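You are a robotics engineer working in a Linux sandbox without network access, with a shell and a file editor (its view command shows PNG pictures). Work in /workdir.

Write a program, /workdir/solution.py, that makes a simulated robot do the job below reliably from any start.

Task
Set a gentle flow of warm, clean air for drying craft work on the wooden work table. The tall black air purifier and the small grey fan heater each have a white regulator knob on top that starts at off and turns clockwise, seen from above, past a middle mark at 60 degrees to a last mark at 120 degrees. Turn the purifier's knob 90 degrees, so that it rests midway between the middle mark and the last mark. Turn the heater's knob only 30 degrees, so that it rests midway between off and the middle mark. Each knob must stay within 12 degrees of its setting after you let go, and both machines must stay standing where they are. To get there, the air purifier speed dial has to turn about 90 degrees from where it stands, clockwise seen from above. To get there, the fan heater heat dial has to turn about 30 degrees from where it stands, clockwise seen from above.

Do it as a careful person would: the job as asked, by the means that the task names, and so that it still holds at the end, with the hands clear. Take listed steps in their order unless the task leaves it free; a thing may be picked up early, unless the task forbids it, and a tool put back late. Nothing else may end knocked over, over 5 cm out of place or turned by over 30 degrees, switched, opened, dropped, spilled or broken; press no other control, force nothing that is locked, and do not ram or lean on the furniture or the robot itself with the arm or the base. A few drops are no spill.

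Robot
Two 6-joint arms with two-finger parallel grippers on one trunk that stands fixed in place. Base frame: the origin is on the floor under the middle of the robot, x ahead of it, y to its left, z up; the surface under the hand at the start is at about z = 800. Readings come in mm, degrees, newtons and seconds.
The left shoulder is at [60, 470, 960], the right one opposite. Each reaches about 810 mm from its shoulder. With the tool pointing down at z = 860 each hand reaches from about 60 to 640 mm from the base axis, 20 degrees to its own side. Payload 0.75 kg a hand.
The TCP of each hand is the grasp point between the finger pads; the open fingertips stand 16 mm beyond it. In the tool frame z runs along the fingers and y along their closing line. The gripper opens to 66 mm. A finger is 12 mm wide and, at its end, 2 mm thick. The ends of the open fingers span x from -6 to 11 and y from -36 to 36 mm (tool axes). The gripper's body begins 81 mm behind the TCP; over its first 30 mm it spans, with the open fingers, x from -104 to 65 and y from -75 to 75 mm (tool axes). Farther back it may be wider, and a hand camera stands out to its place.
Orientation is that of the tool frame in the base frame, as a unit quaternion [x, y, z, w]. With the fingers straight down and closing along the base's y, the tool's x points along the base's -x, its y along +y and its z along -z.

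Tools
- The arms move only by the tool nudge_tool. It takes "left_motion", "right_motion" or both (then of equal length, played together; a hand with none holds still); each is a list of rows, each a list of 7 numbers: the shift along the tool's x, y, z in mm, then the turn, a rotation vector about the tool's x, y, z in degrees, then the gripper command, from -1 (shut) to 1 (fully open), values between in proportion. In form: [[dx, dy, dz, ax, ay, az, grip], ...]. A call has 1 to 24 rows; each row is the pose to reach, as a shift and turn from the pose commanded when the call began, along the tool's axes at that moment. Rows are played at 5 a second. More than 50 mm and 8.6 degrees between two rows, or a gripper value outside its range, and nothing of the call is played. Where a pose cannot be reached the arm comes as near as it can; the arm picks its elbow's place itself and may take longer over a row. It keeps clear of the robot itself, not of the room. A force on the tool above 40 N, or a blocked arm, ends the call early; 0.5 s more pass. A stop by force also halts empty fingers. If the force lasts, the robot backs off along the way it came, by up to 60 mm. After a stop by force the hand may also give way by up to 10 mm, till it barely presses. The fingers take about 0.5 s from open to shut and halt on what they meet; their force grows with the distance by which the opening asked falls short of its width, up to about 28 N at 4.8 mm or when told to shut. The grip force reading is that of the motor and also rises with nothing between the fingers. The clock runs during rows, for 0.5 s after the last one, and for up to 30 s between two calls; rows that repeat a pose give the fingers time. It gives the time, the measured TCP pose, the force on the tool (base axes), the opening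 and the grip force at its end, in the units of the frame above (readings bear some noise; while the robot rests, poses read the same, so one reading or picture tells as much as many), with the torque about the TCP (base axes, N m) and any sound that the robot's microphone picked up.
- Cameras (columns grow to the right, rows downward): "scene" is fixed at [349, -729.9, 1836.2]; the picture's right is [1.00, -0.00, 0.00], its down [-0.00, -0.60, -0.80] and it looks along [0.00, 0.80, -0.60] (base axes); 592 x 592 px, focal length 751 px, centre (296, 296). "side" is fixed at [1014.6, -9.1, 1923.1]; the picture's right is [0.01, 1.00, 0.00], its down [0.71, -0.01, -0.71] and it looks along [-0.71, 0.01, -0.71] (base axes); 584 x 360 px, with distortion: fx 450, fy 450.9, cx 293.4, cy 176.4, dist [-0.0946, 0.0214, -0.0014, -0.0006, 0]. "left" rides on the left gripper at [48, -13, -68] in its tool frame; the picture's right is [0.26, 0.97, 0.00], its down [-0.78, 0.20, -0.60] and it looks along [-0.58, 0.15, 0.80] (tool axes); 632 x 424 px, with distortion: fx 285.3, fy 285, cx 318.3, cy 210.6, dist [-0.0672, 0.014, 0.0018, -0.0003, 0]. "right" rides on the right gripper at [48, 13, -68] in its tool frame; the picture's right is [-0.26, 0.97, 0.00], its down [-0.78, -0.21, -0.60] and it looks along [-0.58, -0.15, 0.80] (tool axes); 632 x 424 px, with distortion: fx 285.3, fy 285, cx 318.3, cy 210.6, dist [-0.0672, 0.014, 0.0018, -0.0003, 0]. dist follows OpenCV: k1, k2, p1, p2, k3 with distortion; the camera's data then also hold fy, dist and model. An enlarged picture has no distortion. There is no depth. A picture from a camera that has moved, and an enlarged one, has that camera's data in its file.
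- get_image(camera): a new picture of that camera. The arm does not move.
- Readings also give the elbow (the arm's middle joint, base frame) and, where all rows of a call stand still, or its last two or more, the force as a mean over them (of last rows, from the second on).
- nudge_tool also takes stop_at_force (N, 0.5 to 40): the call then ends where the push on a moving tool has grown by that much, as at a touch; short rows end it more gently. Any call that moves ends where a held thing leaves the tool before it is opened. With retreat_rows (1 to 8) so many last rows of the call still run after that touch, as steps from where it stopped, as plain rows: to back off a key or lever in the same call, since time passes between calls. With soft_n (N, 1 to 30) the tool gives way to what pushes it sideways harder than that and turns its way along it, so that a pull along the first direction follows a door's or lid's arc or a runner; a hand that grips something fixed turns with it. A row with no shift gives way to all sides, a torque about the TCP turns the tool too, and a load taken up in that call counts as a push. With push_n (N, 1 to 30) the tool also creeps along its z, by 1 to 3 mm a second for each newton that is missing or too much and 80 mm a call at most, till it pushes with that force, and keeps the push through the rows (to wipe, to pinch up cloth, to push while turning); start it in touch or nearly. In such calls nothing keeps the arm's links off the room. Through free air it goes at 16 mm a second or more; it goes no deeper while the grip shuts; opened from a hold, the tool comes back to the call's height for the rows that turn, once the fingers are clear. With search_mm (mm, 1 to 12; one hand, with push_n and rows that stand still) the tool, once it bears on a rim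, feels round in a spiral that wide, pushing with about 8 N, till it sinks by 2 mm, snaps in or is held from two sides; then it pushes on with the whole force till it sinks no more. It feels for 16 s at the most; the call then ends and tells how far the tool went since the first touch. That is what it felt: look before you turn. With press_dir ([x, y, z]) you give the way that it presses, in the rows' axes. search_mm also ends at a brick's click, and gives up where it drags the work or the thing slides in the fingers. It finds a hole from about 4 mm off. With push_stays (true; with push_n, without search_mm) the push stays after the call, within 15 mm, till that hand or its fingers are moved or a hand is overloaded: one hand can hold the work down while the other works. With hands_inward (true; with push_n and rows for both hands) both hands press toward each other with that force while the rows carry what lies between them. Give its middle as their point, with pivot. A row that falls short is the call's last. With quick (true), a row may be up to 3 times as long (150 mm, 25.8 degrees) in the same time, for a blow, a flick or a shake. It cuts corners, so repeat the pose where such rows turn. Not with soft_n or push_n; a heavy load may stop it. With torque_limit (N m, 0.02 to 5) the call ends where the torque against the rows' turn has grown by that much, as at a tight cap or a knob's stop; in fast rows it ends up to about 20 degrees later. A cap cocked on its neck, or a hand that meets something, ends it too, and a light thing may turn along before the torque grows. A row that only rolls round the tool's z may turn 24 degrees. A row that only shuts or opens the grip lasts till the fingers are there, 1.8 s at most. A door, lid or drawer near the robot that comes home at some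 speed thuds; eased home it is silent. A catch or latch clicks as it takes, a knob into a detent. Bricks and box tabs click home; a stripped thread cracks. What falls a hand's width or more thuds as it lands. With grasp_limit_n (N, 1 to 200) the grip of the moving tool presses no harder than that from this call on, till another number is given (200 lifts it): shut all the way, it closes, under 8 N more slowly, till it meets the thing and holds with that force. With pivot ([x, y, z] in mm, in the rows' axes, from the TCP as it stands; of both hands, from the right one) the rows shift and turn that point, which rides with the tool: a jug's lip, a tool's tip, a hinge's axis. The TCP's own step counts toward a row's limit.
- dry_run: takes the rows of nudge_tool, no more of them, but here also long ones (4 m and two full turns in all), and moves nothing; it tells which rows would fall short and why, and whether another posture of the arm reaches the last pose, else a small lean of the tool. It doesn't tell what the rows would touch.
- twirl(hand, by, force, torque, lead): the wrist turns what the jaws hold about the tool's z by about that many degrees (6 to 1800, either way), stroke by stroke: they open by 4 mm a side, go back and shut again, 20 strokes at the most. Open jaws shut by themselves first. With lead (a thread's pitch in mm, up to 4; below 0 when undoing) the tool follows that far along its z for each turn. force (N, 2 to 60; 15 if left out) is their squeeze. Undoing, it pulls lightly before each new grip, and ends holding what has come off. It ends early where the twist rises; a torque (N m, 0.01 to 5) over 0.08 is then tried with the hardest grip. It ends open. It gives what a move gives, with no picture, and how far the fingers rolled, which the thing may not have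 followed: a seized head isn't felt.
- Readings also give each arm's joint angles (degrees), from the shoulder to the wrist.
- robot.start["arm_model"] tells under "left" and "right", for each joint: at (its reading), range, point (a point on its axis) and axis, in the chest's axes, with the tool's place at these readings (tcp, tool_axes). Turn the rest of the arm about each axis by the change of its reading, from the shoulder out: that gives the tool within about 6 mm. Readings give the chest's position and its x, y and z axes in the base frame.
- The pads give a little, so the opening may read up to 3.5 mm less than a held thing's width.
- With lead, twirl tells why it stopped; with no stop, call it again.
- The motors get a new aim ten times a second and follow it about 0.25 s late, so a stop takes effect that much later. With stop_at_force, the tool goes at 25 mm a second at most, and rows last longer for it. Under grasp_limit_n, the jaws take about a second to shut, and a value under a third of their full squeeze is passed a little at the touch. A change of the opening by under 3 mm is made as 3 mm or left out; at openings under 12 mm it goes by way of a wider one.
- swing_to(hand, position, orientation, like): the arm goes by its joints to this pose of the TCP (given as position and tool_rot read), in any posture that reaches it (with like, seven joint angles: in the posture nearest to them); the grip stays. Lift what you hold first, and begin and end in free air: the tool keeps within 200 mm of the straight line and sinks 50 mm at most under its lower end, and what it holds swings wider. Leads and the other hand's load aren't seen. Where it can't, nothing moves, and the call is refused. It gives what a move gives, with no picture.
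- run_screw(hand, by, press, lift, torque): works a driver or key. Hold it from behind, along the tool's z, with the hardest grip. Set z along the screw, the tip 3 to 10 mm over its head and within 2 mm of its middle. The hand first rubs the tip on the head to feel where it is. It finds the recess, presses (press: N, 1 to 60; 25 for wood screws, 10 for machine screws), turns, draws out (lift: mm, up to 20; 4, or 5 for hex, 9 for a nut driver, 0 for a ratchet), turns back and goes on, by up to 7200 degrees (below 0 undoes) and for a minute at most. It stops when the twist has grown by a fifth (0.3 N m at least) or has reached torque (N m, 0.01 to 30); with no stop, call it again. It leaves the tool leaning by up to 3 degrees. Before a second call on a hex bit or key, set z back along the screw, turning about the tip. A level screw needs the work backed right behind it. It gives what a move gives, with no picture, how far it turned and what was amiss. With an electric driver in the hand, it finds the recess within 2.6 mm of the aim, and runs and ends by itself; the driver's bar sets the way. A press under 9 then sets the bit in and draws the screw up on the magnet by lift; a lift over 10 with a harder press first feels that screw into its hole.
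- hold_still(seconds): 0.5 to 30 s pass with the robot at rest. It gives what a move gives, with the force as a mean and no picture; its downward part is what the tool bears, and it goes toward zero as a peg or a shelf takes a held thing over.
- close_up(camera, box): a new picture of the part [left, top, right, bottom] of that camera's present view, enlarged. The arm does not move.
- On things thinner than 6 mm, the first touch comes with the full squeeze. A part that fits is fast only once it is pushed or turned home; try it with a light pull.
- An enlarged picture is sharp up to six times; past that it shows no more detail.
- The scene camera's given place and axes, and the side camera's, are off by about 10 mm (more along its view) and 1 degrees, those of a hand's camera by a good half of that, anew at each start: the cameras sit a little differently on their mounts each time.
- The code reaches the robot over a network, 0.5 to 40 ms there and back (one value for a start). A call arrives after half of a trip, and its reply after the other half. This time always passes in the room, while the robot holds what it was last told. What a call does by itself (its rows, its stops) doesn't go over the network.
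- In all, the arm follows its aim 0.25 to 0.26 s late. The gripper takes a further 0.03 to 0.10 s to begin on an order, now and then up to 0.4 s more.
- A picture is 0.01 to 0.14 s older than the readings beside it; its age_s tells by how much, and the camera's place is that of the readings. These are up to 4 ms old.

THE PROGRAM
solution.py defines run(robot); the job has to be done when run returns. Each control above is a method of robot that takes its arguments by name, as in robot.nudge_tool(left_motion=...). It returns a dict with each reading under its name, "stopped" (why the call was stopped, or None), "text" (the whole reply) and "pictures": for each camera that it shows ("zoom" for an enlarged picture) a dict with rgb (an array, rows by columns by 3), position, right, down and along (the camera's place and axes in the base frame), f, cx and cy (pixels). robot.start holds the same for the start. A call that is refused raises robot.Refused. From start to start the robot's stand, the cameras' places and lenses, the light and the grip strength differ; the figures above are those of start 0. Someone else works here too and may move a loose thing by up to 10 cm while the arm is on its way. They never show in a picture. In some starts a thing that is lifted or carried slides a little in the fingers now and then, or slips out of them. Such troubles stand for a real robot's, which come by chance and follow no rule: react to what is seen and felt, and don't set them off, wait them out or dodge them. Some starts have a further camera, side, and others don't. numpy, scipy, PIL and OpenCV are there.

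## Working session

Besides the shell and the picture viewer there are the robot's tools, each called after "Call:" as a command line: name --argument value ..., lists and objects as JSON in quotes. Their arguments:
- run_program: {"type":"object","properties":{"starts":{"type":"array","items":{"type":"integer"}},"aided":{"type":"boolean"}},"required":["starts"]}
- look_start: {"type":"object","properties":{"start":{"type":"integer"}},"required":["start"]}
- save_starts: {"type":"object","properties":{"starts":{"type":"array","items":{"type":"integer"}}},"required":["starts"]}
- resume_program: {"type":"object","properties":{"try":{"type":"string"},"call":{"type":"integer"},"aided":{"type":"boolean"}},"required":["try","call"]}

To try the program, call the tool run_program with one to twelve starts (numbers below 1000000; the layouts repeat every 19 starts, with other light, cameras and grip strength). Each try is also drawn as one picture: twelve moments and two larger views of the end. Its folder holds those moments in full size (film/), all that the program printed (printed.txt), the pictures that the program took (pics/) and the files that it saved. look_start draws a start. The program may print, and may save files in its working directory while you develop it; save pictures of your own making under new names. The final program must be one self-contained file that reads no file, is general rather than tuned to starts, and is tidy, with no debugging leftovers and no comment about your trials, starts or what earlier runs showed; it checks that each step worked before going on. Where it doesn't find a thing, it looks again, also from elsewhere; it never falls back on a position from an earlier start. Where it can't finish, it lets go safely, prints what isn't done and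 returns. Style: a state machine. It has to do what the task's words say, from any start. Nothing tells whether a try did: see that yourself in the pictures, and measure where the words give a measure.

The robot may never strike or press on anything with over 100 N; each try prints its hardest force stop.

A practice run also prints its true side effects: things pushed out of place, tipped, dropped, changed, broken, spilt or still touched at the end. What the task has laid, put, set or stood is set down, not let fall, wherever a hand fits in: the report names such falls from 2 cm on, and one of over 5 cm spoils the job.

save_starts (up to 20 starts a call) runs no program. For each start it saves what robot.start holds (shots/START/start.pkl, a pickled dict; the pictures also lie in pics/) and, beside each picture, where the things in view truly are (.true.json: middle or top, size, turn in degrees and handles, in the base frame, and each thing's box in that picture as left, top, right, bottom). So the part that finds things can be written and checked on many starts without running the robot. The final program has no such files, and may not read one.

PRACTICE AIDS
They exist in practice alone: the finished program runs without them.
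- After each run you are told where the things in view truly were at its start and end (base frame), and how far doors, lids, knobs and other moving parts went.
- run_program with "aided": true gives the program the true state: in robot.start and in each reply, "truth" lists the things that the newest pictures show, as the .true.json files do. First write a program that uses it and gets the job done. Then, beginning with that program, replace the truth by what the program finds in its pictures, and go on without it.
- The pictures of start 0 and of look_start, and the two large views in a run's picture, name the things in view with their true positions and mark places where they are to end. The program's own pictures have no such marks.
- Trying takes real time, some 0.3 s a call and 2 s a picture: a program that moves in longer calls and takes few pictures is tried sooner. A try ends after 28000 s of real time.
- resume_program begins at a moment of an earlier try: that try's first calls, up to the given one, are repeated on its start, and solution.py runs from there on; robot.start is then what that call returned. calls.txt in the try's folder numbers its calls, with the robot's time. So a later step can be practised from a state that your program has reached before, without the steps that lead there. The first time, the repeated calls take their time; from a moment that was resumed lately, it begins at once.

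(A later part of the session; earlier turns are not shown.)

Call:
run_program --starts '[3,15,32,6,20,8,23,12,11,29,34]' --aided true

```text
start 3: the program ran to its end; ended at 142 s after 91 calls; force stops 0; side effects: none; picture: runs/016_start3/film.png
truly, at the start (base frame, mm): air purifier speed dial middle [500.0, 200.0, 1204.0], turned to 0.0 degrees (shut 0.0, open 120.0); fan heater heat dial middle [470.0, -165.0, 1034.0], turned to 0.0 degrees (shut 0.0, open 120.0); air purifier middle [500.0, 200.0, 1011.0], turned -90.0 degrees; laminating pouch middle [456.0, 460.0, 800.0], turned -90.0 degrees; laminating pouch middle [456.0, 565.0, 800.0], turned -90.0 degrees; laminating pouch middle [456.0, 670.0, 800.0], turned -90.0 degrees
truly, at the end (base frame, mm): air purifier speed dial middle [500.0, 200.0, 1204.0], turned to 89.0 degrees (shut 0.0, open 120.0); fan heater heat dial middle [470.0, -165.0, 1034.0], turned to 29.3 degrees (shut 0.0, open 120.0); air purifier middle [500.0, 200.0, 1011.0], turned -90.0 degrees; laminating pouch middle [456.0, 460.0, 800.0], turned -90.0 degrees; laminating pouch middle [456.0, 565.0, 800.0], turned -90.0 degrees; laminating pouch middle [456.0, 670.0, 800.0], turned -90.0 degrees
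truly, parts that move: air purifier speed dial turns from 0 (shut) to 120 (open) degrees: 0 at the start, 0 to 89 on the way, 89 at the end; fan heater heat dial turns from 0 (shut) to 120 (open) degrees: 0 at the start, 0 to 29.3 on the way, 29.3 at the end
scenario {'nofixed': 1}
The air purifier's knob rests at 88 degrees.
The fan heater's knob rests at 28 degrees.

start 15: the program ran to its end; ended at 152 s after 94 calls; force stops 0; side effects: none; picture: runs/016_start15/film.png
truly, at the start (base frame, mm): air purifier speed dial middle [650.0, 200.0, 1204.0], turned to 0.0 degrees (shut 0.0, open 120.0); fan heater heat dial middle [620.0, -165.0, 1034.0], turned to 0.0 degrees (shut 0.0, open 120.0)
truly, at the end (base frame, mm): air purifier speed dial middle [650.0, 200.0, 1204.0], turned to 89.7 degrees (shut 0.0, open 120.0); fan heater heat dial middle [620.0, -165.0, 1034.0], turned to 29.2 degrees (shut 0.0, open 120.0)
truly, parts that move: air purifier speed dial turns from 0 (shut) to 120 (open) degrees: 0 at the start, 0 to 89.7 on the way, 89.7 at the end; fan heater heat dial turns from 0 (shut) to 120 (open) degrees: 0 at the start, 0 to 29.2 on the way, 29.2 at the end
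scenario {'nofixed': 1}
The air purifier's knob rests at 88 degrees.
The fan heater's knob rests at 29 degrees.

start 32: the program ran to its end; ended at 206 s after 123 calls; force stops 0; side effects: none; picture: runs/016_start32/film.png
truly, at the start (base frame, mm): air purifier speed dial middle [650.0, 200.0, 1204.0], turned to 0.0 degrees (shut 0.0, open 120.0); fan heater heat dial middle [620.0, -165.0, 1034.0], turned to 0.0 degrees (shut 0.0, open 120.0)
truly, at the end (base frame, mm): air purifier speed dial middle [650.0, 200.0, 1204.0], turned to 85.3 degrees (shut 0.0, open 120.0); fan heater heat dial middle [620.0, -166.0, 1034.0], turned to 29.3 degrees (shut 0.0, open 120.0)
truly, parts that move: air purifier speed dial turns from 0 (shut) to 120 (open) degrees: 0 at the start, 0 to 87.5 on the way, 85.3 at the end; fan heater heat dial turns from 0 (shut) to 120 (open) degrees: 0 at the start, 0 to 29.3 on the way, 29.3 at the end
scenario {'nofixed': 1}
SETBACK the fingers did not get to the knob
The air purifier's knob rests at 87 degrees.
The fan heater's knob rests at 29 degrees.

start 6: the program ran to its end; ended at 144 s after 96 calls; force stops 0; side effects: none; picture: runs/016_start6/film.png
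truly, at the start (base frame, mm): air purifier speed dial middle [500.0, 200.0, 1204.0], turned to 0.0 degrees (shut 0.0, open 120.0); fan heater heat dial middle [470.0, -165.0, 1034.0], turned to 0.0 degrees (shut 0.0, open 120.0); air purifier middle [500.0, 200.0, 1011.0], turned -90.0 degrees; laminating pouch middle [456.0, 460.0, 800.0], turned -90.0 degrees; laminating pouch middle [456.0, 565.0, 800.0], turned -90.0 degrees; laminating pouch middle [456.0, 670.0, 800.0], turned -90.0 degrees
truly, at the end (base frame, mm): air purifier speed dial middle [500.0, 200.0, 1204.0], turned to 89.9 degrees (shut 0.0, open 120.0); fan heater heat dial middle [470.0, -165.0, 1034.0], turned to 29.4 degrees (shut 0.0, open 120.0); air purifier middle [500.0, 200.0, 1011.0], turned -90.0 degrees; laminating pouch middle [456.0, 460.0, 800.0], turned -90.0 degrees; laminating pouch middle [456.0, 565.0, 800.0], turned -90.0 degrees; laminating pouch middle [456.0, 670.0, 800.0], turned -90.0 degrees
truly, parts that move: air purifier speed dial turns from 0 (shut) to 120 (open) degrees: 0 at the start, 0 to 89.9 on the way, 89.9 at the end; fan heater heat dial turns from 0 (shut) to 120 (open) degrees: 0 at the start, 0 to 29.4 on the way, 29.4 at the end
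scenario {'noside': 1, 'shift': (60, -75, 0)}
SETBACK the hand's camera did not see the knob
SETBACK the hand's camera did not see the knob
The air purifier's knob rests at 89 degrees.
The fan heater's knob rests at 29 degrees.

start 20: the program ran to its end; ended at 146 s after 98 calls; force stops 0; side effects: none; picture: runs/016_start20/film.png
truly, at the start (base frame, mm): air purifier speed dial middle [650.0, 200.0, 1204.0], turned to 0.0 degrees (shut 0.0, open 120.0); fan heater heat dial middle [620.0, -165.0, 1034.0], turned to 0.0 degrees (shut 0.0, open 120.0)
truly, at the end (base frame, mm): air purifier speed dial middle [650.0, 200.0, 1204.0], turned to 91.2 degrees (shut 0.0, open 120.0); fan heater heat dial middle [621.0, -166.0, 1034.0], turned to 29.6 degrees (shut 0.0, open 120.0)
truly, parts that move: air purifier speed dial turns from 0 (shut) to 120 (open) degrees: 0 at the start, 0 to 91.3 on the way, 91.2 at the end; fan heater heat dial turns from 0 (shut) to 120 (open) degrees: 0 at the start, 0 to 29.6 on the way, 29.6 at the end
scenario {'noside': 1, 'shift': (95, 0, 0)}
SETBACK the knob is out of reach
SETBACK the hand's camera did not see the knob
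The air purifier's knob rests at 90 degrees.
The fan heater's knob rests at 28 degrees.

start 8: the program ran to its end; ended at 158 s after 117 calls; force stops 0; side effects: none; picture: runs/016_start8/film.png
truly, at the start (base frame, mm): air purifier speed dial middle [450.0, 200.0, 1204.0], turned to 0.0 degrees (shut 0.0, open 120.0); fan heater heat dial middle [420.0, -165.0, 1034.0], turned to 0.0 degrees (shut 0.0, open 120.0); air purifier middle [450.0, 200.0, 1011.0], turned -90.0 degrees; laminating pouch middle [406.0, 460.0, 800.0], turned -90.0 degrees; laminating pouch middle [406.0, 565.0, 800.0], turned -90.0 degrees; laminating pouch middle [406.0, 670.0, 800.0], turned -90.0 degrees
truly, at the end (base frame, mm): air purifier speed dial middle [450.0, 200.0, 1204.0], turned to 90.3 degrees (shut 0.0, open 120.0); fan heater heat dial middle [420.0, -165.0, 1034.0], turned to 30.3 degrees (shut 0.0, open 120.0); air purifier middle [450.0, 200.0, 1011.0], turned -90.0 degrees; laminating pouch middle [406.0, 460.0, 800.0], turned -90.0 degrees; laminating pouch middle [406.0, 565.0, 800.0], turned -90.0 degrees; laminating pouch middle [406.0, 670.0, 800.0], turned -90.0 degrees
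truly, parts that move: air purifier speed dial turns from 0 (shut) to 120 (open) degrees: 0 at the start, 0 to 90.3 on the way, 90.3 at the end; fan heater heat dial turns from 0 (shut) to 120 (open) degrees: 0 at the start, 0 to 30.3 on the way, 30.3 at the end
scenario {'noside': 1, 'over': -14}
The air purifier's knob rests at 89 degrees.
The fan heater's knob rests at 29 degrees.

start 23: the program ran to its end; ended at 160 s after 106 calls; force stops 0; side effects: none; picture: runs/016_start23/film.png
truly, at the start (base frame, mm): air purifier speed dial middle [650.0, 200.0, 1204.0], turned to 0.0 degrees (shut 0.0, open 120.0); fan heater heat dial middle [620.0, -165.0, 1034.0], turned to 0.0 degrees (shut 0.0, open 120.0)
truly, at the end (base frame, mm): air purifier speed dial middle [650.0, 200.0, 1204.0], turned to 89.9 degrees (shut 0.0, open 120.0); fan heater heat dial middle [620.0, -165.0, 1034.0], turned to 27.9 degrees (shut 0.0, open 120.0)
truly, parts that move: air purifier speed dial turns from 0 (shut) to 120 (open) degrees: 0 at the start, 0 to 89.9 on the way, 89.9 at the end; fan heater heat dial turns from 0 (shut) to 120 (open) degrees: 0 at the start, 0 to 27.9 on the way, 27.9 at the end
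scenario {'noside': 1, 'break': 4}
SETBACK made-up stop
SETBACK made-up stop
The air purifier's knob rests at 89 degrees.
The fan heater's knob rests at 29 degrees.

start 12: the program ran to its end; ended at 181 s after 127 calls; force stops 0; side effects: none; picture: runs/016_start12/film.png
truly, at the start (base frame, mm): air purifier speed dial middle [500.0, 200.0, 1204.0], turned to 0.0 degrees (shut 0.0, open 120.0); fan heater heat dial middle [470.0, -165.0, 1034.0], turned to 0.0 degrees (shut 0.0, open 120.0); air purifier middle [500.0, 200.0, 1011.0], turned -90.0 degrees; laminating pouch middle [456.0, 460.0, 800.0], turned -90.0 degrees; laminating pouch middle [456.0, 565.0, 800.0], turned -90.0 degrees; laminating pouch middle [456.0, 670.0, 800.0], turned -90.0 degrees
truly, at the end (base frame, mm): air purifier speed dial middle [500.0, 200.0, 1204.0], turned to 90.0 degrees (shut 0.0, open 120.0); fan heater heat dial middle [470.0, -167.0, 1034.0], turned to 29.9 degrees (shut 0.0, open 120.0); air purifier middle [500.0, 200.0, 1011.0], turned -90.0 degrees; laminating pouch middle [456.0, 460.0, 800.0], turned -90.0 degrees; laminating pouch middle [456.0, 565.0, 800.0], turned -90.0 degrees; laminating pouch middle [456.0, 670.0, 800.0], turned -90.0 degrees
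truly, parts that move: air purifier speed dial turns from 0 (shut) to 120 (open) degrees: 0 at the start, 0 to 90 on the way, 90 at the end; fan heater heat dial turns from 0 (shut) to 120 (open) degrees: 0 at the start, 0 to 29.9 on the way, 29.9 at the end
scenario {'break': 3}
SETBACK made-up stop
SETBACK made-up stop
The air purifier's knob rests at 88 degrees.
The fan heater's knob rests at 28 degrees.

start 11: the program ran to its end; ended at 170 s after 121 calls; force stops 0; side effects: none; picture: runs/016_start11/film.png
truly, at the start (base frame, mm): air purifier speed dial middle [450.0, 200.0, 1204.0], turned to 0.0 degrees (shut 0.0, open 120.0); fan heater heat dial middle [420.0, -165.0, 1034.0], turned to 0.0 degrees (shut 0.0, open 120.0); air purifier middle [450.0, 200.0, 1011.0], turned -90.0 degrees; laminating pouch middle [406.0, 460.0, 800.0], turned -90.0 degrees; laminating pouch middle [406.0, 565.0, 800.0], turned -90.0 degrees; laminating pouch middle [406.0, 670.0, 800.0], turned -90.0 degrees
truly, at the end (base frame, mm): air purifier speed dial middle [450.0, 200.0, 1204.0], turned to 90.1 degrees (shut 0.0, open 120.0); fan heater heat dial middle [429.0, -166.0, 1034.0], turned to 33.0 degrees (shut 0.0, open 120.0); air purifier middle [450.0, 200.0, 1011.0], turned -90.0 degrees; laminating pouch middle [406.0, 460.0, 800.0], turned -90.0 degrees; laminating pouch middle [406.0, 565.0, 800.0], turned -90.0 degrees; laminating pouch middle [406.0, 670.0, 800.0], turned -90.0 degrees
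truly, parts that move: air purifier speed dial turns from 0 (shut) to 120 (open) degrees: 0 at the start, 0 to 90.1 on the way, 90.1 at the end; fan heater heat dial turns from 0 (shut) to 120 (open) degrees: 0 at the start, 0 to 33 on the way, 33 at the end
scenario {'noside': 1, 'high': (0, 0, 10)}
SETBACK the fingers did not hold the knob's base
SETBACK the fingers did not hold the knob's base
The air purifier's knob rests at 90 degrees.
The fan heater's knob rests at 28 degrees.

start 29: the program ran to its end; ended at 169 s after 113 calls; force stops 1, the hardest at 40 N; side effects: none; picture: runs/016_start29/film.png
truly, at the start (base frame, mm): air purifier speed dial middle [650.0, 200.0, 1204.0], turned to 0.0 degrees (shut 0.0, open 120.0); fan heater heat dial middle [620.0, -165.0, 1034.0], turned to 0.0 degrees (shut 0.0, open 120.0)
truly, at the end (base frame, mm): air purifier speed dial middle [650.0, 200.0, 1204.0], turned to 88.5 degrees (shut 0.0, open 120.0); fan heater heat dial middle [620.0, -167.0, 1034.0], turned to 25.3 degrees (shut 0.0, open 120.0)
truly, parts that move: air purifier speed dial turns from 0 (shut) to 120 (open) degrees: 0 at the start, 0 to 88.5 on the way, 88.5 at the end; fan heater heat dial turns from 0 (shut) to 120 (open) degrees: 0 at the start, 0 to 25.3 on the way, 25.3 at the end
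scenario {'noside': 1, 'high': (0, 0, -9)}
SETBACK stopped in row 2 (left hand): the force on the tool passed its limit at 40 N (the readings are from after the stop); the commanded pose is now the measured one
The air purifier's knob rests at 89 degrees.
The fan heater's knob rests at 28 degrees.

start 34: the program ran to its end; ended at 190 s after 125 calls; force stops 0; side effects: none; picture: runs/016_start34/film.png
truly, at the start (base frame, mm): air purifier speed dial middle [650.0, 200.0, 1204.0], turned to 0.0 degrees (shut 0.0, open 120.0); fan heater heat dial middle [620.0, -165.0, 1034.0], turned to 0.0 degrees (shut 0.0, open 120.0)
truly, at the end (base frame, mm): air purifier speed dial middle [650.0, 200.0, 1204.0], turned to 89.2 degrees (shut 0.0, open 120.0); fan heater heat dial middle [620.0, -166.0, 1034.0], turned to 31.5 degrees (shut 0.0, open 120.0)
truly, parts that move: air purifier speed dial turns from 0 (shut) to 120 (open) degrees: 0 at the start, 0 to 108.3 on the way, 89.2 at the end; fan heater heat dial turns from 0 (shut) to 120 (open) degrees: 0 at the start, 0 to 44 on the way, 31.5 at the end
scenario {'noside': 1, 'over': 16}
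The air purifier's knob rests at 89 degrees.
The fan heater's knob rests at 31 degrees.
```

```bash
cd /workdir && cut -c1-180 runs/016_start32/log.txt | head -100; echo; grep -A60 "fingers right" runs/016_start11/log.txt | cut -c1-180
```

```text
== next_knob
== find
== survey
fingers left [-2.4 -0.   5.3] 0.67
  look left s32 foot [ 377.7  236.  1223.9] off [-74.8  -4.   30.9] ang -62.9 tilt [1.7 2. ] q 0.19 0.18
  look left s32 foot [ 335.   377.2 1209.1] off [-17.5  -5.3  16.1] ang -89.4 tilt [ 3.9 -0.3] q 0.18 0.26
  look left s32 foot [ 545.2  234.1 1215.6] off [20.2 16.6 22.6] ang 5.8 tilt [ 0.9 -2.1] q 0.24 0.27
  look left s32 foot [ 415.5  128.4 1155. ] off [ 58.  -49.1 -38. ] ang -97.8 tilt [-1.9 -0.3] q 0.17 0.32
  look left s32 foot [ 442.9   79.9 1184. ] off [-54.6  27.4  -9. ] ang -94.2 tilt [-1.2 -0.2] q 0.12 0.32
  look left s32 foot [ 550.9  168.3 1195.9] off [58.4  3.3  2.9] ang 0.6 tilt [-3.6  0.3] q 0.18 0.19
fingers right [1.1 1.2 8. ] 0.74
  look right s32 foot [ 662.3  191.9 1188.2] off [14.8 16.9 -4.8] ang -0.5 tilt [-0.3  1.7] q 0.59 0.48
== approach
  off    aim [-120.     0.    86.5] at [-120.8    0.4   83.6] phi 0.2 lean 54.1 sh 12.1 el 45.6 w 56.1 F [-19.8   0.1 -16.9] count 0.0 true 0.0 
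== measure
  look left s45 foot [ 651.7  201.1 1188.4] off [-10.5   9.2  -4.6] ang -1.0 tilt [0.5 1. ] q 0.50 0.41
measured air purifier {'count': (0.0, 0.6), ('left', np.float64(0.0)): (0.0, 1.2)} 0.00 True true 0.0
== straddle
  look left s12 foot [ 653.5  203.  1189.2] off [ 1.   2.3 -0.6] ang -0.0 tilt [0.2 1.6] q 0.57 0.43
  in     aim [-2.8  3.2 20. ] at [-1.6  2.  12.6] phi -0.2 lean 61.6 sh 26.0 el 44.3 w 56.1 F [-17.6  -0.8  -8.9] count 0.0 true 0.0 
== stroke
  wind   aim [-1.2  0.8 21.8] at [-0.2  1.3 20.8] phi 10.0 lean 64.6 sh 26.0 el 44.7 w 56.1 F [ 7.8 -0.3  9.1] count 0.0 true 0.0 
  wind   aim [-0.9 -0.6 15.5] at [ 0.1  1.3 17.6] phi 10.3 lean 64.6 sh 25.8 el 45.5 w 56.1 F [21.8 -0.6 20.5] count 0.0 true 0.0 
  wind   aim [-1.  -1.8 12.5] at [-0.1  1.4 17.9] phi 10.2 lean 64.7 sh 25.7 el 45.9 w 56.1 F [23.3 -0.5 21.6] count 0.0 true -0.0 
  wind   aim [-1.  -3.3  9.1] at [-0.7  1.4 18.1] phi 10.3 lean 64.7 sh 25.4 el 46.3 w 56.1 F [1.3 1.7 5.4] count 0.0 true 0.0 
  wind   aim [-0.4 -4.7  5.5] at [-1.   0.3 17.9] phi 9.9 lean 64.7 sh 25.3 el 46.5 w 56.1 F [20.9  1.2 23.6] count 0.0 true 0.0 
  wind   aim [ 0.5 -5.   2.1] at [-1.6  0.4 19.1] phi 9.8 lean 65.1 sh 24.9 el 47.2 w 56.1 F [1.4 3.3 8.5] count 0.0 true 0.0 
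SETBACK the fingers did not get to the knob
== recover
== find
== survey
  look right s32 foot [ 663.5  193.3 1187.2] off [18.5 28.3 -5.8] ang -0.1 tilt [-0.1  1.6] q 0.59 0.46
== approach
  off    aim [-117.4   24.9   86.5] at [-118.8   26.7   83.5] phi -12.0 lean 54.6 sh 14.9 el 41.8 w 56.1 F [-20.8  -1.5 -19.3] count 0.0 true 0.0 
== measure
  look left s45 foot [ 650.2  199.3 1189.9] off [-13.3   6.   -3.1] ang -1.9 tilt [-0.1  1. ] q 0.47 0.41
measured air purifier {'count': (0.0, 0.6), ('left', np.float64(0.0)): (0.0, 1.2), ('left', np.float64(-12.0)): (0.9, 1.02)} 0.32 True true 0.0
== straddle
  look left s12 foot [ 653.2  202.6 1189.2] off [ 2.3  3.3 -1.6] ang -0.1 tilt [0.2 1.5] q 0.56 0.42
  in     aim [-0.2 -1.1 20.5] at [ 0.8 -2.  12.7] phi -0.1 lean 61.7 sh 26.8 el 43.1 w 56.1 F [-11.9  -0.8  -6.1] count 0.3 true 0.0 
== stroke
  wind   aim [-1.   0.9 22.2] at [-0.2  2.  19.4] phi 9.7 lean 63.1 sh 27.1 el 42.2 w 56.1 F [-24.1   3.3 -15.3] count 0.3 true 0.0 
  wind   aim [-0.8 -1.2 17.3] at [ 0.5 -0.3 16.7] phi 9.9 lean 63.0 sh 27.0 el 42.8 w 56.1 F [-6.3  2.3 -0.7] count 0.3 true 0.0 
  wind   aim [-1.3 -0.9 15.2] at [ 0.6 -0.3 14.6] phi 9.9 lean 62.9 sh 27.0 el 43.1 w 56.1 F [3.3 1.2 4.3] count 0.3 true 0.0 
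  shut   aim [-1.3 -0.9 15.2] at [-0.3  2.4 14.2] phi 10.5 lean 62.8 sh 26.9 el 43.3 w 36.1 F [23.3  0.3 23.7] count 0.3 true 0.3 
  turn   aim [-1.4 -0.4 15.9] at [-0.2 -0.7 15.7] phi -9.2 lean 62.6 sh 27.0 el 42.7 w 36.1 F [-4.6 -2.4 -0.8] count 20.1 true 19.2 
== stroke
  wind   aim [-1.3 -0.4 14.1] at [-0.7  0.5 14.4] phi 9.5 lean 62.7 sh 26.8 el 43.3 w 56.1 F [-4.3  2.3 -0.5] count 20.1 true 19.2 
  shut   aim [-1.3 -0.4 14.1] at [-0.5  2.  14.3] phi 9.8 lean 62.8 sh 26.8 el 43.5 w 36.3 F [12.6  0.2 16.7] count 20.1 true 19.7 
  turn   aim [-1.3 -0.1 14.7] at [-0.2 -0.6 15.6] phi -10.2 lean 63.3 sh 26.5 el 43.9 w 36.1 F [18.2  0.1 17.6] count 40.1 true 38.8 
== stroke
  wind   aim [-1.1  0.9 12.8] at [-1.2  6.3 14.7] phi 10.1 lean 63.0 sh 26.4 el 44.1 w 56.1 F [-4.3  3.2  0.8] count 40.1 true 38.9 
  wind   aim [ 0.1 -5.4 12.5] at [-1.   1.9 15.3] phi 10.3 lean 63.2 sh 26.4 el 44.2 w 56.1 F [ 5.5  4.3 11.6] count 40.1 true 38.9 
  wind   aim [ 1.  -7.3 11.8] at [ 0.2 -0.7 16.7] phi 9.8 lean 63.9 sh 26.2 el 44.8 w 56.1 F [16.6  1.  19.3] count 40.1 true 38.9 
  shut   aim [ 1.  -7.3 11.8] at [ 0.1  2.3 16.4] phi 10.3 lean 63.9 sh 26.2 el 44.8 w 35.9 F [ 7.9  1.4 11.7] count 40.1 true 39.4 
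  turn   aim [ 0.9 -7.4 13.3] at [ 0.8 -1.  17.6] phi -9.8 lean 64.1 sh 26.3 el 44.4 w 35.9 F [11.6  3.9 18.1] count 60.2 true 58.7 
== stroke
  wind   aim [ 0.1 -6.6  9.5] at [-0.6 -2.6 15.4] phi 9.4 lean 63.2 sh 26.5 el 44.0 w 55.9 F [-2.3  2.7  6.4] count 60.2 true 59.6 
  wind   aim [ 0.7 -4.   8.6] at [-0.5 -2.5 15.7] phi 9.5 lean 63.5 sh 26.2 el 44.6 w 55.9 F [13.5 -1.  19.6] count 60.2 true 59.6 
  wind   aim [ 1.2 -1.5  7.4] at [-0.4 -1.7 15.9] phi 9.8 lean 63.7 sh 26.0 el 45.1 w 55.9 F [13.7 -0.6 21.8] count 60.2 true 59.7 
  shut   aim [ 1.2 -1.5  7.4] at [-0.8  2.2 16. ] phi 10.7 lean 63.7 sh 26.0 el 45.1 w 36.1 F [-0.9  2.5 10.6] count 60.2 true 60.3 
  turn   aim [ 1.2 -0.8  8. ] at [-0.7 -0.7 16.7] phi -9.3 lean 63.4 sh 26.3 el 44.1 w 36.1 F [-8.7 -0.3  3.7] count 80.2 true 79.4 
== stroke
  wind   aim [ 1.9 -0.9  5.5] at [ 0.3  9.3 14.6] phi 4.6 lean 62.6 sh 26.2 el 44.3 w 56.1 F [ 1.8  5.3 11. ] count 80.2 true 79.4 
  wind   aim [  1.4 -10.2   5.4] at [-0.3  2.9 13.8] phi 5.4 lean 62.3 sh 26.3 el 44.2 w 56.1 F [-16.6   5.8  -4. ] count 80.2 true 79.4 
  wind   aim [  1.6 -13.1   6.2] at [ 0.8 -0.4 14.7] phi 4.9 lean 62.9 sh 26.1 el 44.6 w 56.1 F [16.8  3.8 21.2] count 80.2 true 79.4 
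  shut   aim [  1.6 -13.1   6.2] at [ 0.2  1.3 14.3] phi 5.2 lean 62.8 sh 26.1 el 44.5 w 36.1 F [ 7.4  3.2 12.5] count 80.2 true 78.3 
  turn   aim [  1.6 -13.1   6.7] at [ 0.6 -0.2 14.8] phi -4.6 lean 62.9 sh 26.1 el 44.5 w 36.1 F [-0.4  3.6  9.3] count 90.0 true 87.5 
== withdraw
  lifted aim [-26.8 -13.5  73.7] at [-14.9 -13.1  45. ] phi -5.8 lean 65.1 sh 22.8 el 45.2 w 56.1 F [ 8.9  1.3 -2.7] count 90.0 true 85.3 
  off    aim [-117.4   24.9   86.5] at [-118.8   26.9   84. ] phi -12.0 lean 54.3 sh 11.2 el 47.6 w 56.1 F [-18.4  -1.7 -15.3] count 90.0 true 85.3 
== measure
  look left s45 foot [ 648.7  199.6 1191.1] off [-3.3 -3.1  3.8] ang -86.0 tilt [-0.8 -0. ] q 0.49 0.50
measured air purifier {'count': (90.0, 0.6), ('left', np.float64(-12.0)): (85.0, 0.6)} 87.47 True true 85.3
== park
== next_knob
== find
== survey
  look right s32 foot [ 626.  -169.8 1011.8] off [ 13.5   5.2 -11.2] ang -0.9 tilt [0.8 0.6] q 0.63 0.55
== approach
  off    aim [-120.    -0.    86.5] at [-122.6   -0.2   83.1] phi 0.1 lean 44.1 sh 2.8 el 87.0 w 56.1 F [-15.7   0.7  -6.4] count 0.0 true 0.0 
== measure
  look right s45 foot [ 623.  -167.  1019.9] off [-2.9  2.8 -3.1] ang -1.5 tilt [1.1 1.3] q 0.61 0.53
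measured fan heater {'count': (0.0, 0.6), ('right', np.float64(-0.0)): (0.0, 1.2)} 0.00 True true 0.0
== straddle
  look right s12 foot [ 622.  -167.  1021.8] off [-2.3  1.   0.9] ang -0.2 tilt [1.6 2.3] q 0.55 0.43
  in     aim [ 1.   1.2 26.6] at [ 0.1  0.5 14.9] phi -0.2 lean 44.2 sh 28.5 el 62.7 w 56.1 F [-18.3  -1.   -8. ] count 0.0 true 0.0 
== stroke
  wind   aim [ 1.   0.3 26.6] at [ 1.9  1.  19.8] phi 10.0 lean 45.9 sh 28.6 el 62.6 w 56.1 F [-8.1  1.8 -2. ] count 0.0 true 0.0 
  wind   aim [-0.8 -0.7 21.3] at [ 0.3  0.4 15.3] phi 10.2 lean 45.4 sh 28.6 el 63.2 w 56.1 F [12.7  0.2  6.1] count 0.0 true 0.0 
  shut   aim [-0.8 -0.7 21.3] at [-0.1  2.6 14.8] phi 10.3 lean 45.4 sh 28.5 el 63.3 w 36.3 F [ 8.8 -0.3  5.5] count 0.0 true 0.1 
  turn   aim [-1.  -0.4 20.7] at [-0.6  1.  14.5] phi -9.8 lean 44.9 sh 28.6 el 63.1 w 36.3 F [4.9 0.4 4.7] count 20.0 true 19.2 
== stroke
  wind   aim [ 0.2 -2.7 21.2] at [ 1.1 -2.6 12. ] phi 4.5 lean 44.7 sh 28.6 el 63.4 w 56.3 F [10.8 -0.6  4.1] count 20.0 true 19.3 
  wind   aim [-0.9 -0.  23.7] at [-1.5 -1.3 11.1] phi 5.0 lean 43.8 sh 28.6 el 63.1 w 56.3 F [-17.1   0.8  -8.1] count 20.0 true 19.3 
  wind   aim [ 0.5  1.3 27.2] at [-0.9 -0.5 14.1] phi 5.3 lean 44.0 sh 28.6 el 62.7 w 56.3 F [-7.5  1.3 -2.7] count 20.0 true 19.3 
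  shut   aim [ 0.5  1.3 27.2] at [ 0.3  2.  16.6] phi 5.2 lean 44.4 sh 28.6 el 62.4 w 35.6 F [3.1 0.1 2. ] count 20.0 true 19.6 
  turn   aim [ 0.4  1.6 26.8] at [ 0.2  1.5 16.6] phi -4.3 lean 44.3 sh 28.6 el 62.3 w 35.6 F [ 7.7 -0.5  3.6] count 29.5 true 29.1 
== withdraw
  lifted aim [-12.4   1.3  93.1] at [-7.7  0.8 66.3] phi -4.6 lean 49.0 sh 24.1 el 62.3 w 55.7 F [14.6  0.4  1.2] count 29.5 true 29.3 

fingers right [-1.9 -2.7  5.1] 0.71
  off    aim [-120.     0.    86.5] at [-123.2    1.6   83.7] phi -0.2 lean 29.3 sh -23.1 el 107.3 w 56.0 F [-10.4   1.   -6.9] count 0.0 true 0.0 
== measure
  look right s45 foot [ 413.5 -154.4 1034.1] off [ 7.  15.5 11.1] ang 2.6 tilt [ 1.8 -0.7] q 0.60 0.53
  look scene s35 foot [ 407.1 -163.4 1006.7] off [ -5.5  -6.7 -23.2] ang -0.1 tilt [2.1 0.6] q 0.63 0.59
measured fan heater {'count': (0.0, 0.6), 'scene': (1.4, 0.94), ('right', np.float64(-0.0)): (-1.3, 1.0)} 0.00 True true 0.0
== straddle
  look right s12 foot [ 416.3 -159.  1030.6] off [ 3.2 -3.3 -0.4] ang 2.6 tilt [1.8 0.2] q 0.58 0.44
  in     aim [ 4.1 -0.7 22.9] at [ 2.5  0.1 17.3] phi 0.2 lean 29.7 sh 2.8 el 90.4 w 56.0 F [-12.    0.7  -7.2] count 0.0 true 0.0 
== stroke
  wind   aim [ 1.7 -1.  20.3] at [ 3.1 -0.2 18. ] phi 9.8 lean 30.5 sh 2.8 el 90.5 w 56.0 F [5.9 0.8 4.1] count 0.0 true 0.0 
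  wind   aim [-1.4 -0.7 16.8] at [ 0.1  0.1 14.4] phi 9.7 lean 29.6 sh 2.8 el 91.0 w 56.0 F [5.2 0.4 3.6] count 0.0 true 0.0 
  shut   aim [-1.4 -0.7 16.8] at [-1.9 -5.6 13.1] phi 9.2 lean 29.2 sh 2.7 el 91.1 w 21.1 F [ 2.1 -1.2  3.2] count 0.0 true -0.0 
SETBACK the fingers did not hold the knob's base
== recover
== find
  look scene s32 foot [ 417.1 -163.5 1006. ] off [ -0.4   6.5 -17. ] ang 4.5 tilt [2.  0.5] q 0.63 0.59
== approach
  off    aim [-117.4  -24.9   86.5] at [-121.4  -25.1   84.7] phi 12.2 lean 29.2 sh -20.2 el 104.7 w 56.1 F [-11.1   0.7  -7.2] count 0.0 true -0.0 
== measure
  look right s45 foot [ 426.7 -156.1 1035.5] off [10.4 14.1 12.5] ang 6.6 tilt [ 2.6 -1.4] q 0.60 0.55
  look scene s35 foot [ 417.  -163.7 1006.7] off [ -7.9  -4.2 -21.6] ang 4.6 tilt [2.1 0.6] q 0.63 0.56
measured fan heater {'count': (0.0, 0.6), 'scene': (-3.3, 0.95), ('right', np.float64(12.0)): (-5.3, 0.88)} -3.23 True true -0.0
== straddle
  look right s12 foot [ 426.4 -159.4 1030.6] off [ 0.8 -1.3  0.4] ang 9.0 tilt [2.1 0.5] q 0.59 0.37
  in     aim [ 3.5  1.1 23.6] at [ 1.3  1.2 16.4] phi 0.1 lean 29.4 sh 4.3 el 90.5 w 56.1 F [-11.   -0.4  -6.1] count -3.2 true -0.0 
== stroke
  wind   aim [ 2.3 -0.4 21.9] at [ 2.6 -0.1 18.9] phi 11.3 lean 30.6 sh 4.3 el 90.5 w 56.1 F [-1.6  1.  -0.8] count -3.2 true -0.0 
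  wind   aim [-0.3 -0.2 17.5] at [ 0.3 -0.1 14.9] phi 11.8 lean 30.0 sh 4.3 el 91.0 w 56.1 F [6.5 0.1 5.3] count -3.2 true -0.0 
  shut   aim [-0.3 -0.2 17.5] at [-0.2 -2.5 14. ] phi 11.8 lean 29.9 sh 4.3 el 91.2 w 36.3 F [0.9 0.3 1.1] count -3.2 true -0.0 
  turn   aim [-0.6 -0.1 16.9] at [-0.7 -0.9 12.6] phi -11.7 lean 29.5 sh 4.3 el 91.2 w 36.3 F [ 2.4 -1.1  1.6] count 20.3 true 24.2 
== stroke
  wind   aim [-0.5  0.6 19. ] at [-2.2  1.  11.8] phi 4.9 lean 28.5 sh 4.3 el 91.1 w 56.1 F [-10.7   1.3  -7.1] count 20.3 true 24.2 
  wind   aim [ 1.6 -0.4 21.8] at [-0.8 -0.1 14.7] phi 4.9 lean 28.9 sh 4.3 el 90.7 w 56.1 F [-8.7  0.4 -4.6] count 20.3 true 24.2 
  shut   aim [ 1.6 -0.4 21.8] at [ 0.1 -1.8 15. ] phi 4.8 lean 29.2 sh 4.3 el 90.7 w 36.3 F [-11.1   0.8  -1.8] count 20.3 true 23.1 
  turn   aim [ 1.5 -0.3 21.5] at [-0.1 -1.2 14.8] phi -4.9 lean 29.1 sh 4.3 el 90.7 w 36.1 F [ 1.3 -1.7  2.1] count 30.0 true 32.9 
== withdraw
  lifted aim [-10.7  -0.5  71.3] at [-8.2  0.5 55.1] phi -4.5 lean 33.9 sh -0.4 el 90.4 w 56.1 F [9.6 0.  0.5] count 30.0 true 33.0 
  off    aim [-117.4  -24.9   86.5] at [-120.4  -24.8   84.2] phi 12.0 lean 29.3 sh -17.3 el 100.9 w 56.1 F [-11.8   0.5  -6.7] count 30.0 true 33.0 
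== measure
  look right s45 foot [ 426.2 -156.6 1035. ] off [0.2 1.  2.1] ang -23.3 tilt [ 3.2 -1.2] q 0.58 0.52
  look scene s35 foot [ 416.4 -165.  1008.9] off [ -8.1  -3.8 -19. ] ang -28.4 tilt [1.3 1.1] q 0.64 0.58
measured fan heater {'count': (30.0, 0.6), 'scene': (29.7, 0.95), ('right', np.float64(12.0)): (24.6, 0.61)} 28.31 True true 33.0
== park
== next_knob
== review
  look scene s35 foot [ 440.2  199.2 1181.9] off [-13.7  -4.6 -11.9] ang -89.1 tilt [-1.7  1.3] q 0.68 0.44
measured air purifier {'count': (89.9, 0.6), 'scene': (90.2, 1.2), ('left', np.float64(-12.0)): (88.4, 0.81)} 89.60 True true 90.1
  look scene s35 foot [ 416.3 -165.1 1009.2] off [ -8.1  -3.9 -18.7] ang -28.4 tilt [1.4 1.1] q 0.64 0.57
measured fan heater {'count': (30.0, 0.6), 'scene': (29.6, 0.95), ('right', np.float64(12.0)): (24.6, 0.61)} 28.31 True true 33.0
== report
```

```bash
cd /workdir && cat src/00_head.py src/20_arm.py
```

```text
"""Turns the air purifier's knob by 90 degrees and the fan heater's by 30, both clockwise seen from above.

The knobs stand too high and far for an upright hand. So a leaning hand takes a knob by its round base and
swings about the knob's axis in short strokes. The bar on top of the knob shows the cameras how far it has come.
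Lengths are in mm and angles in degrees, in the base frame unless said otherwise.
"""

import cv2
import numpy as np
from scipy.optimize import least_squares
from scipy.spatial.transform import Rotation



PADS = np.array([2.5, 0.0, 9.0])  # the point between the pads that is set on a knob's axis (tool axes)
FULL_OPENING, LOOSE_OPENING = 66.0, 56.0
SHOULDER, ELBOW, WRIST = 1, 2, 4  # their places among the six joints


class Pose:
    """A tool's place and axes. `point` lies between its pads; it leans from straight down toward `facing`."""

    def __init__(self, position, axes):
        self.position, self.axes = position, axes
        self.point = position + axes @ PADS
        self.facing = azimuth(np.cross(axes[:, 1], UP))
        self.lean = np.degrees(np.arctan2(axes[:, 2] @ heading(self.facing), -axes[2, 2]))

    @classmethod
    def at(cls, point, facing, lean):
        axes = turn(facing * UP) @ turn([0, -lean, 0]) @ np.diag([-1.0, 1.0, -1.0])
        return cls(point - axes @ PADS, axes)

    def step_to(self, other):
        """The shift and turn to another pose, in this pose's axes."""
        rotation = Rotation.from_matrix(self.axes.T @ other.axes).as_rotvec(degrees=True)
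        return np.r_[(other.position - self.position) @ self.axes, rotation]

    def line_to(self, other, stride):
        step = self.step_to(other)
        count = int(max(np.linalg.norm(step[:3]) / stride, np.linalg.norm(step[3:]) / 5)) + 1
        return [Pose(self.position + self.axes @ part[:3], self.axes @ turn(part[3:]))
                for part in np.linspace(0 * step, step, count + 1)[1:]]


class Chain:
    """An arm's kinematics, from the model that the robot gives of itself."""

    def __init__(self, start, side):
        model, chest, origin = start["arm_model"][side], np.array(start["chest axes"]), start["chest position"]
        self.moving = [i for i, (low, high) in enumerate(model["range"]) if high > low]
        self.rest = np.array(model["at"])[self.moving]
        self.points = np.array(model["point"])[self.moving] @ chest + origin
        self.directions = unit(np.array(model["axis"])[self.moving] @ chest)
        axes = Rotation.from_matrix((np.array(model["tool_axes"]) @ chest).T).as_matrix()
        self.tool = Pose(np.array(model["tcp"]) @ chest + origin, axes)
        self.wrist = (self.points[WRIST] - self.tool.position) @ axes
        self.length = np.linalg.norm(self.points[[SHOULDER, WRIST]] - self.points[ELBOW], axis=1).sum()

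    def pose(self, joints):
        position, axes = self.tool.position, self.tool.axes
        for rotation, point in zip(turn((joints - self.rest)[:, None] * self.directions)[::-1], self.points[::-1]):
            position, axes = point + rotation @ (position - point), rotation @ axes
        return Pose(position, axes)

    def stretch(self, pose):
        """The distance from the shoulder to the wrist."""
        return np.linalg.norm(pose.position + pose.axes @ self.wrist - self.points[SHOULDER])

    def joints(self, pose, near):
        return least_squares(lambda joints: self.pose(joints).step_to(pose), near).x

    def joints_from_elbow(self, point, facing, near):
        """Joints that hold the pads level at this point and facing with the shoulder as in `near`; the lean is free."""
        def miss(joints):
            pose = self.pose(joints)
            return np.r_[pose.point - point, 100 * (pose.axes[:, 1] - heading(facing + 90)),
                         10 * (joints - near)[SHOULDER]]

        return least_squares(miss, near).x


class Setback(Exception):
    """A step did not work out."""


class Arm:
    """One arm: `aim` is the pose last commanded, `pose` the one last read."""

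    def __init__(self, robot, side):
        self.robot, self.side, self.chain = robot, side, Chain(robot.start, side)
        self.shoulder = self.chain.points[SHOULDER]
        self.note(robot.start)
        self.home = self.aim = self.pose
        self.ready = Pose.at(self.home.point + 120 * UP, self.home.facing, 30)
        self.opening = FULL_OPENING
        self.at_knob = False

    def note(self, reply):
        self.pose = Pose(np.array(reply[self.side + "_position"], float),
                         Rotation.from_quat(reply[self.side + "_tool_rot"]).as_matrix())
        self.joints = np.array(reply[self.side + "_joint angles"])[self.chain.moving]
        self.width = reply[self.side + "_grip_width"]
        self.reply = reply  #DBG

    def play(self, poses, **options):
        grip = 2 * self.opening / FULL_OPENING - 1
        for first in range(0, len(poses), 24):
            batch = poses[first:first + 24]
            rows = [[*self.aim.step_to(pose).tolist(), grip] for pose in batch]
            reply = self.robot.nudge_tool(**{self.side + "_motion": rows}, **options)
            self.note(reply)
            astray = "out of reach" in reply["text"] or np.linalg.norm(self.pose.point - batch[-1].point) > 55
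            if reply["stopped"] or astray:
                self.aim = self.pose
                raise Setback(reply["stopped"] or "the hand did not get where it was sent")
            self.aim = batch[-1]

    def travel(self, pose, stride=20.0):
        if self.chain.stretch(pose) > self.chain.length - 3:
            raise Setback("the knob is out of reach")
        self.play(self.aim.line_to(pose, stride) + [pose])

    def set_opening(self, opening, **options):
        self.opening = opening
        self.play([self.aim] * 3, **options)

    def bend(self, changes):
        """Plays these changes of the joints, each counted from the present aim."""
        aimed = self.chain.joints(self.aim, self.joints)
        poses = [self.aim]
        for change in changes:
            poses += poses[-1].line_to(self.chain.pose(aimed + change), 15.0)
        self.play(poses[1:] + poses[-1:])

    def swivel(self, point, facing):
        """Brings the pads to this point and facing without the shoulder, whose friction makes small moves coarse."""
        present = self.chain.joints(self.pose, self.joints)
        count = int(abs(facing - self.pose.facing) / 2.5) + 1
        way = np.linspace(np.r_[self.pose.point, self.pose.facing], np.r_[point, facing], count + 1)[1:]
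        self.bend([self.chain.joints_from_elbow(stop[:3], stop[3], present) - present for stop in way])

    def tip_back(self, degrees):
        """Raises the hand by the shoulder alone."""
        self.bend([-degrees * np.eye(6)[SHOULDER]])

    def let_go(self):
        self.set_opening(LOOSE_OPENING)
        if self.width < LOOSE_OPENING - 5:
            raise Setback("the fingers did not open")

    def lift_off(self):
        """Takes the open fingers up and clear of a knob that they may stand round."""
        if self.at_knob:
            if min(self.opening, self.width) < LOOSE_OPENING - 5:
                self.let_go()
            height = self.pose.point[2]
            self.tip_back(6)
            if self.pose.point[2] < height + 15:
                raise Setback("the hand did not come clear of the knob")
            self.at_knob = False

    def retire(self):
        """Goes back to the starting pose by way of one that is high over both machines."""
        self.lift_off()
        if self.aim is not self.home:
            self.travel(self.ready, 25)
            self.travel(self.home, 25)
```

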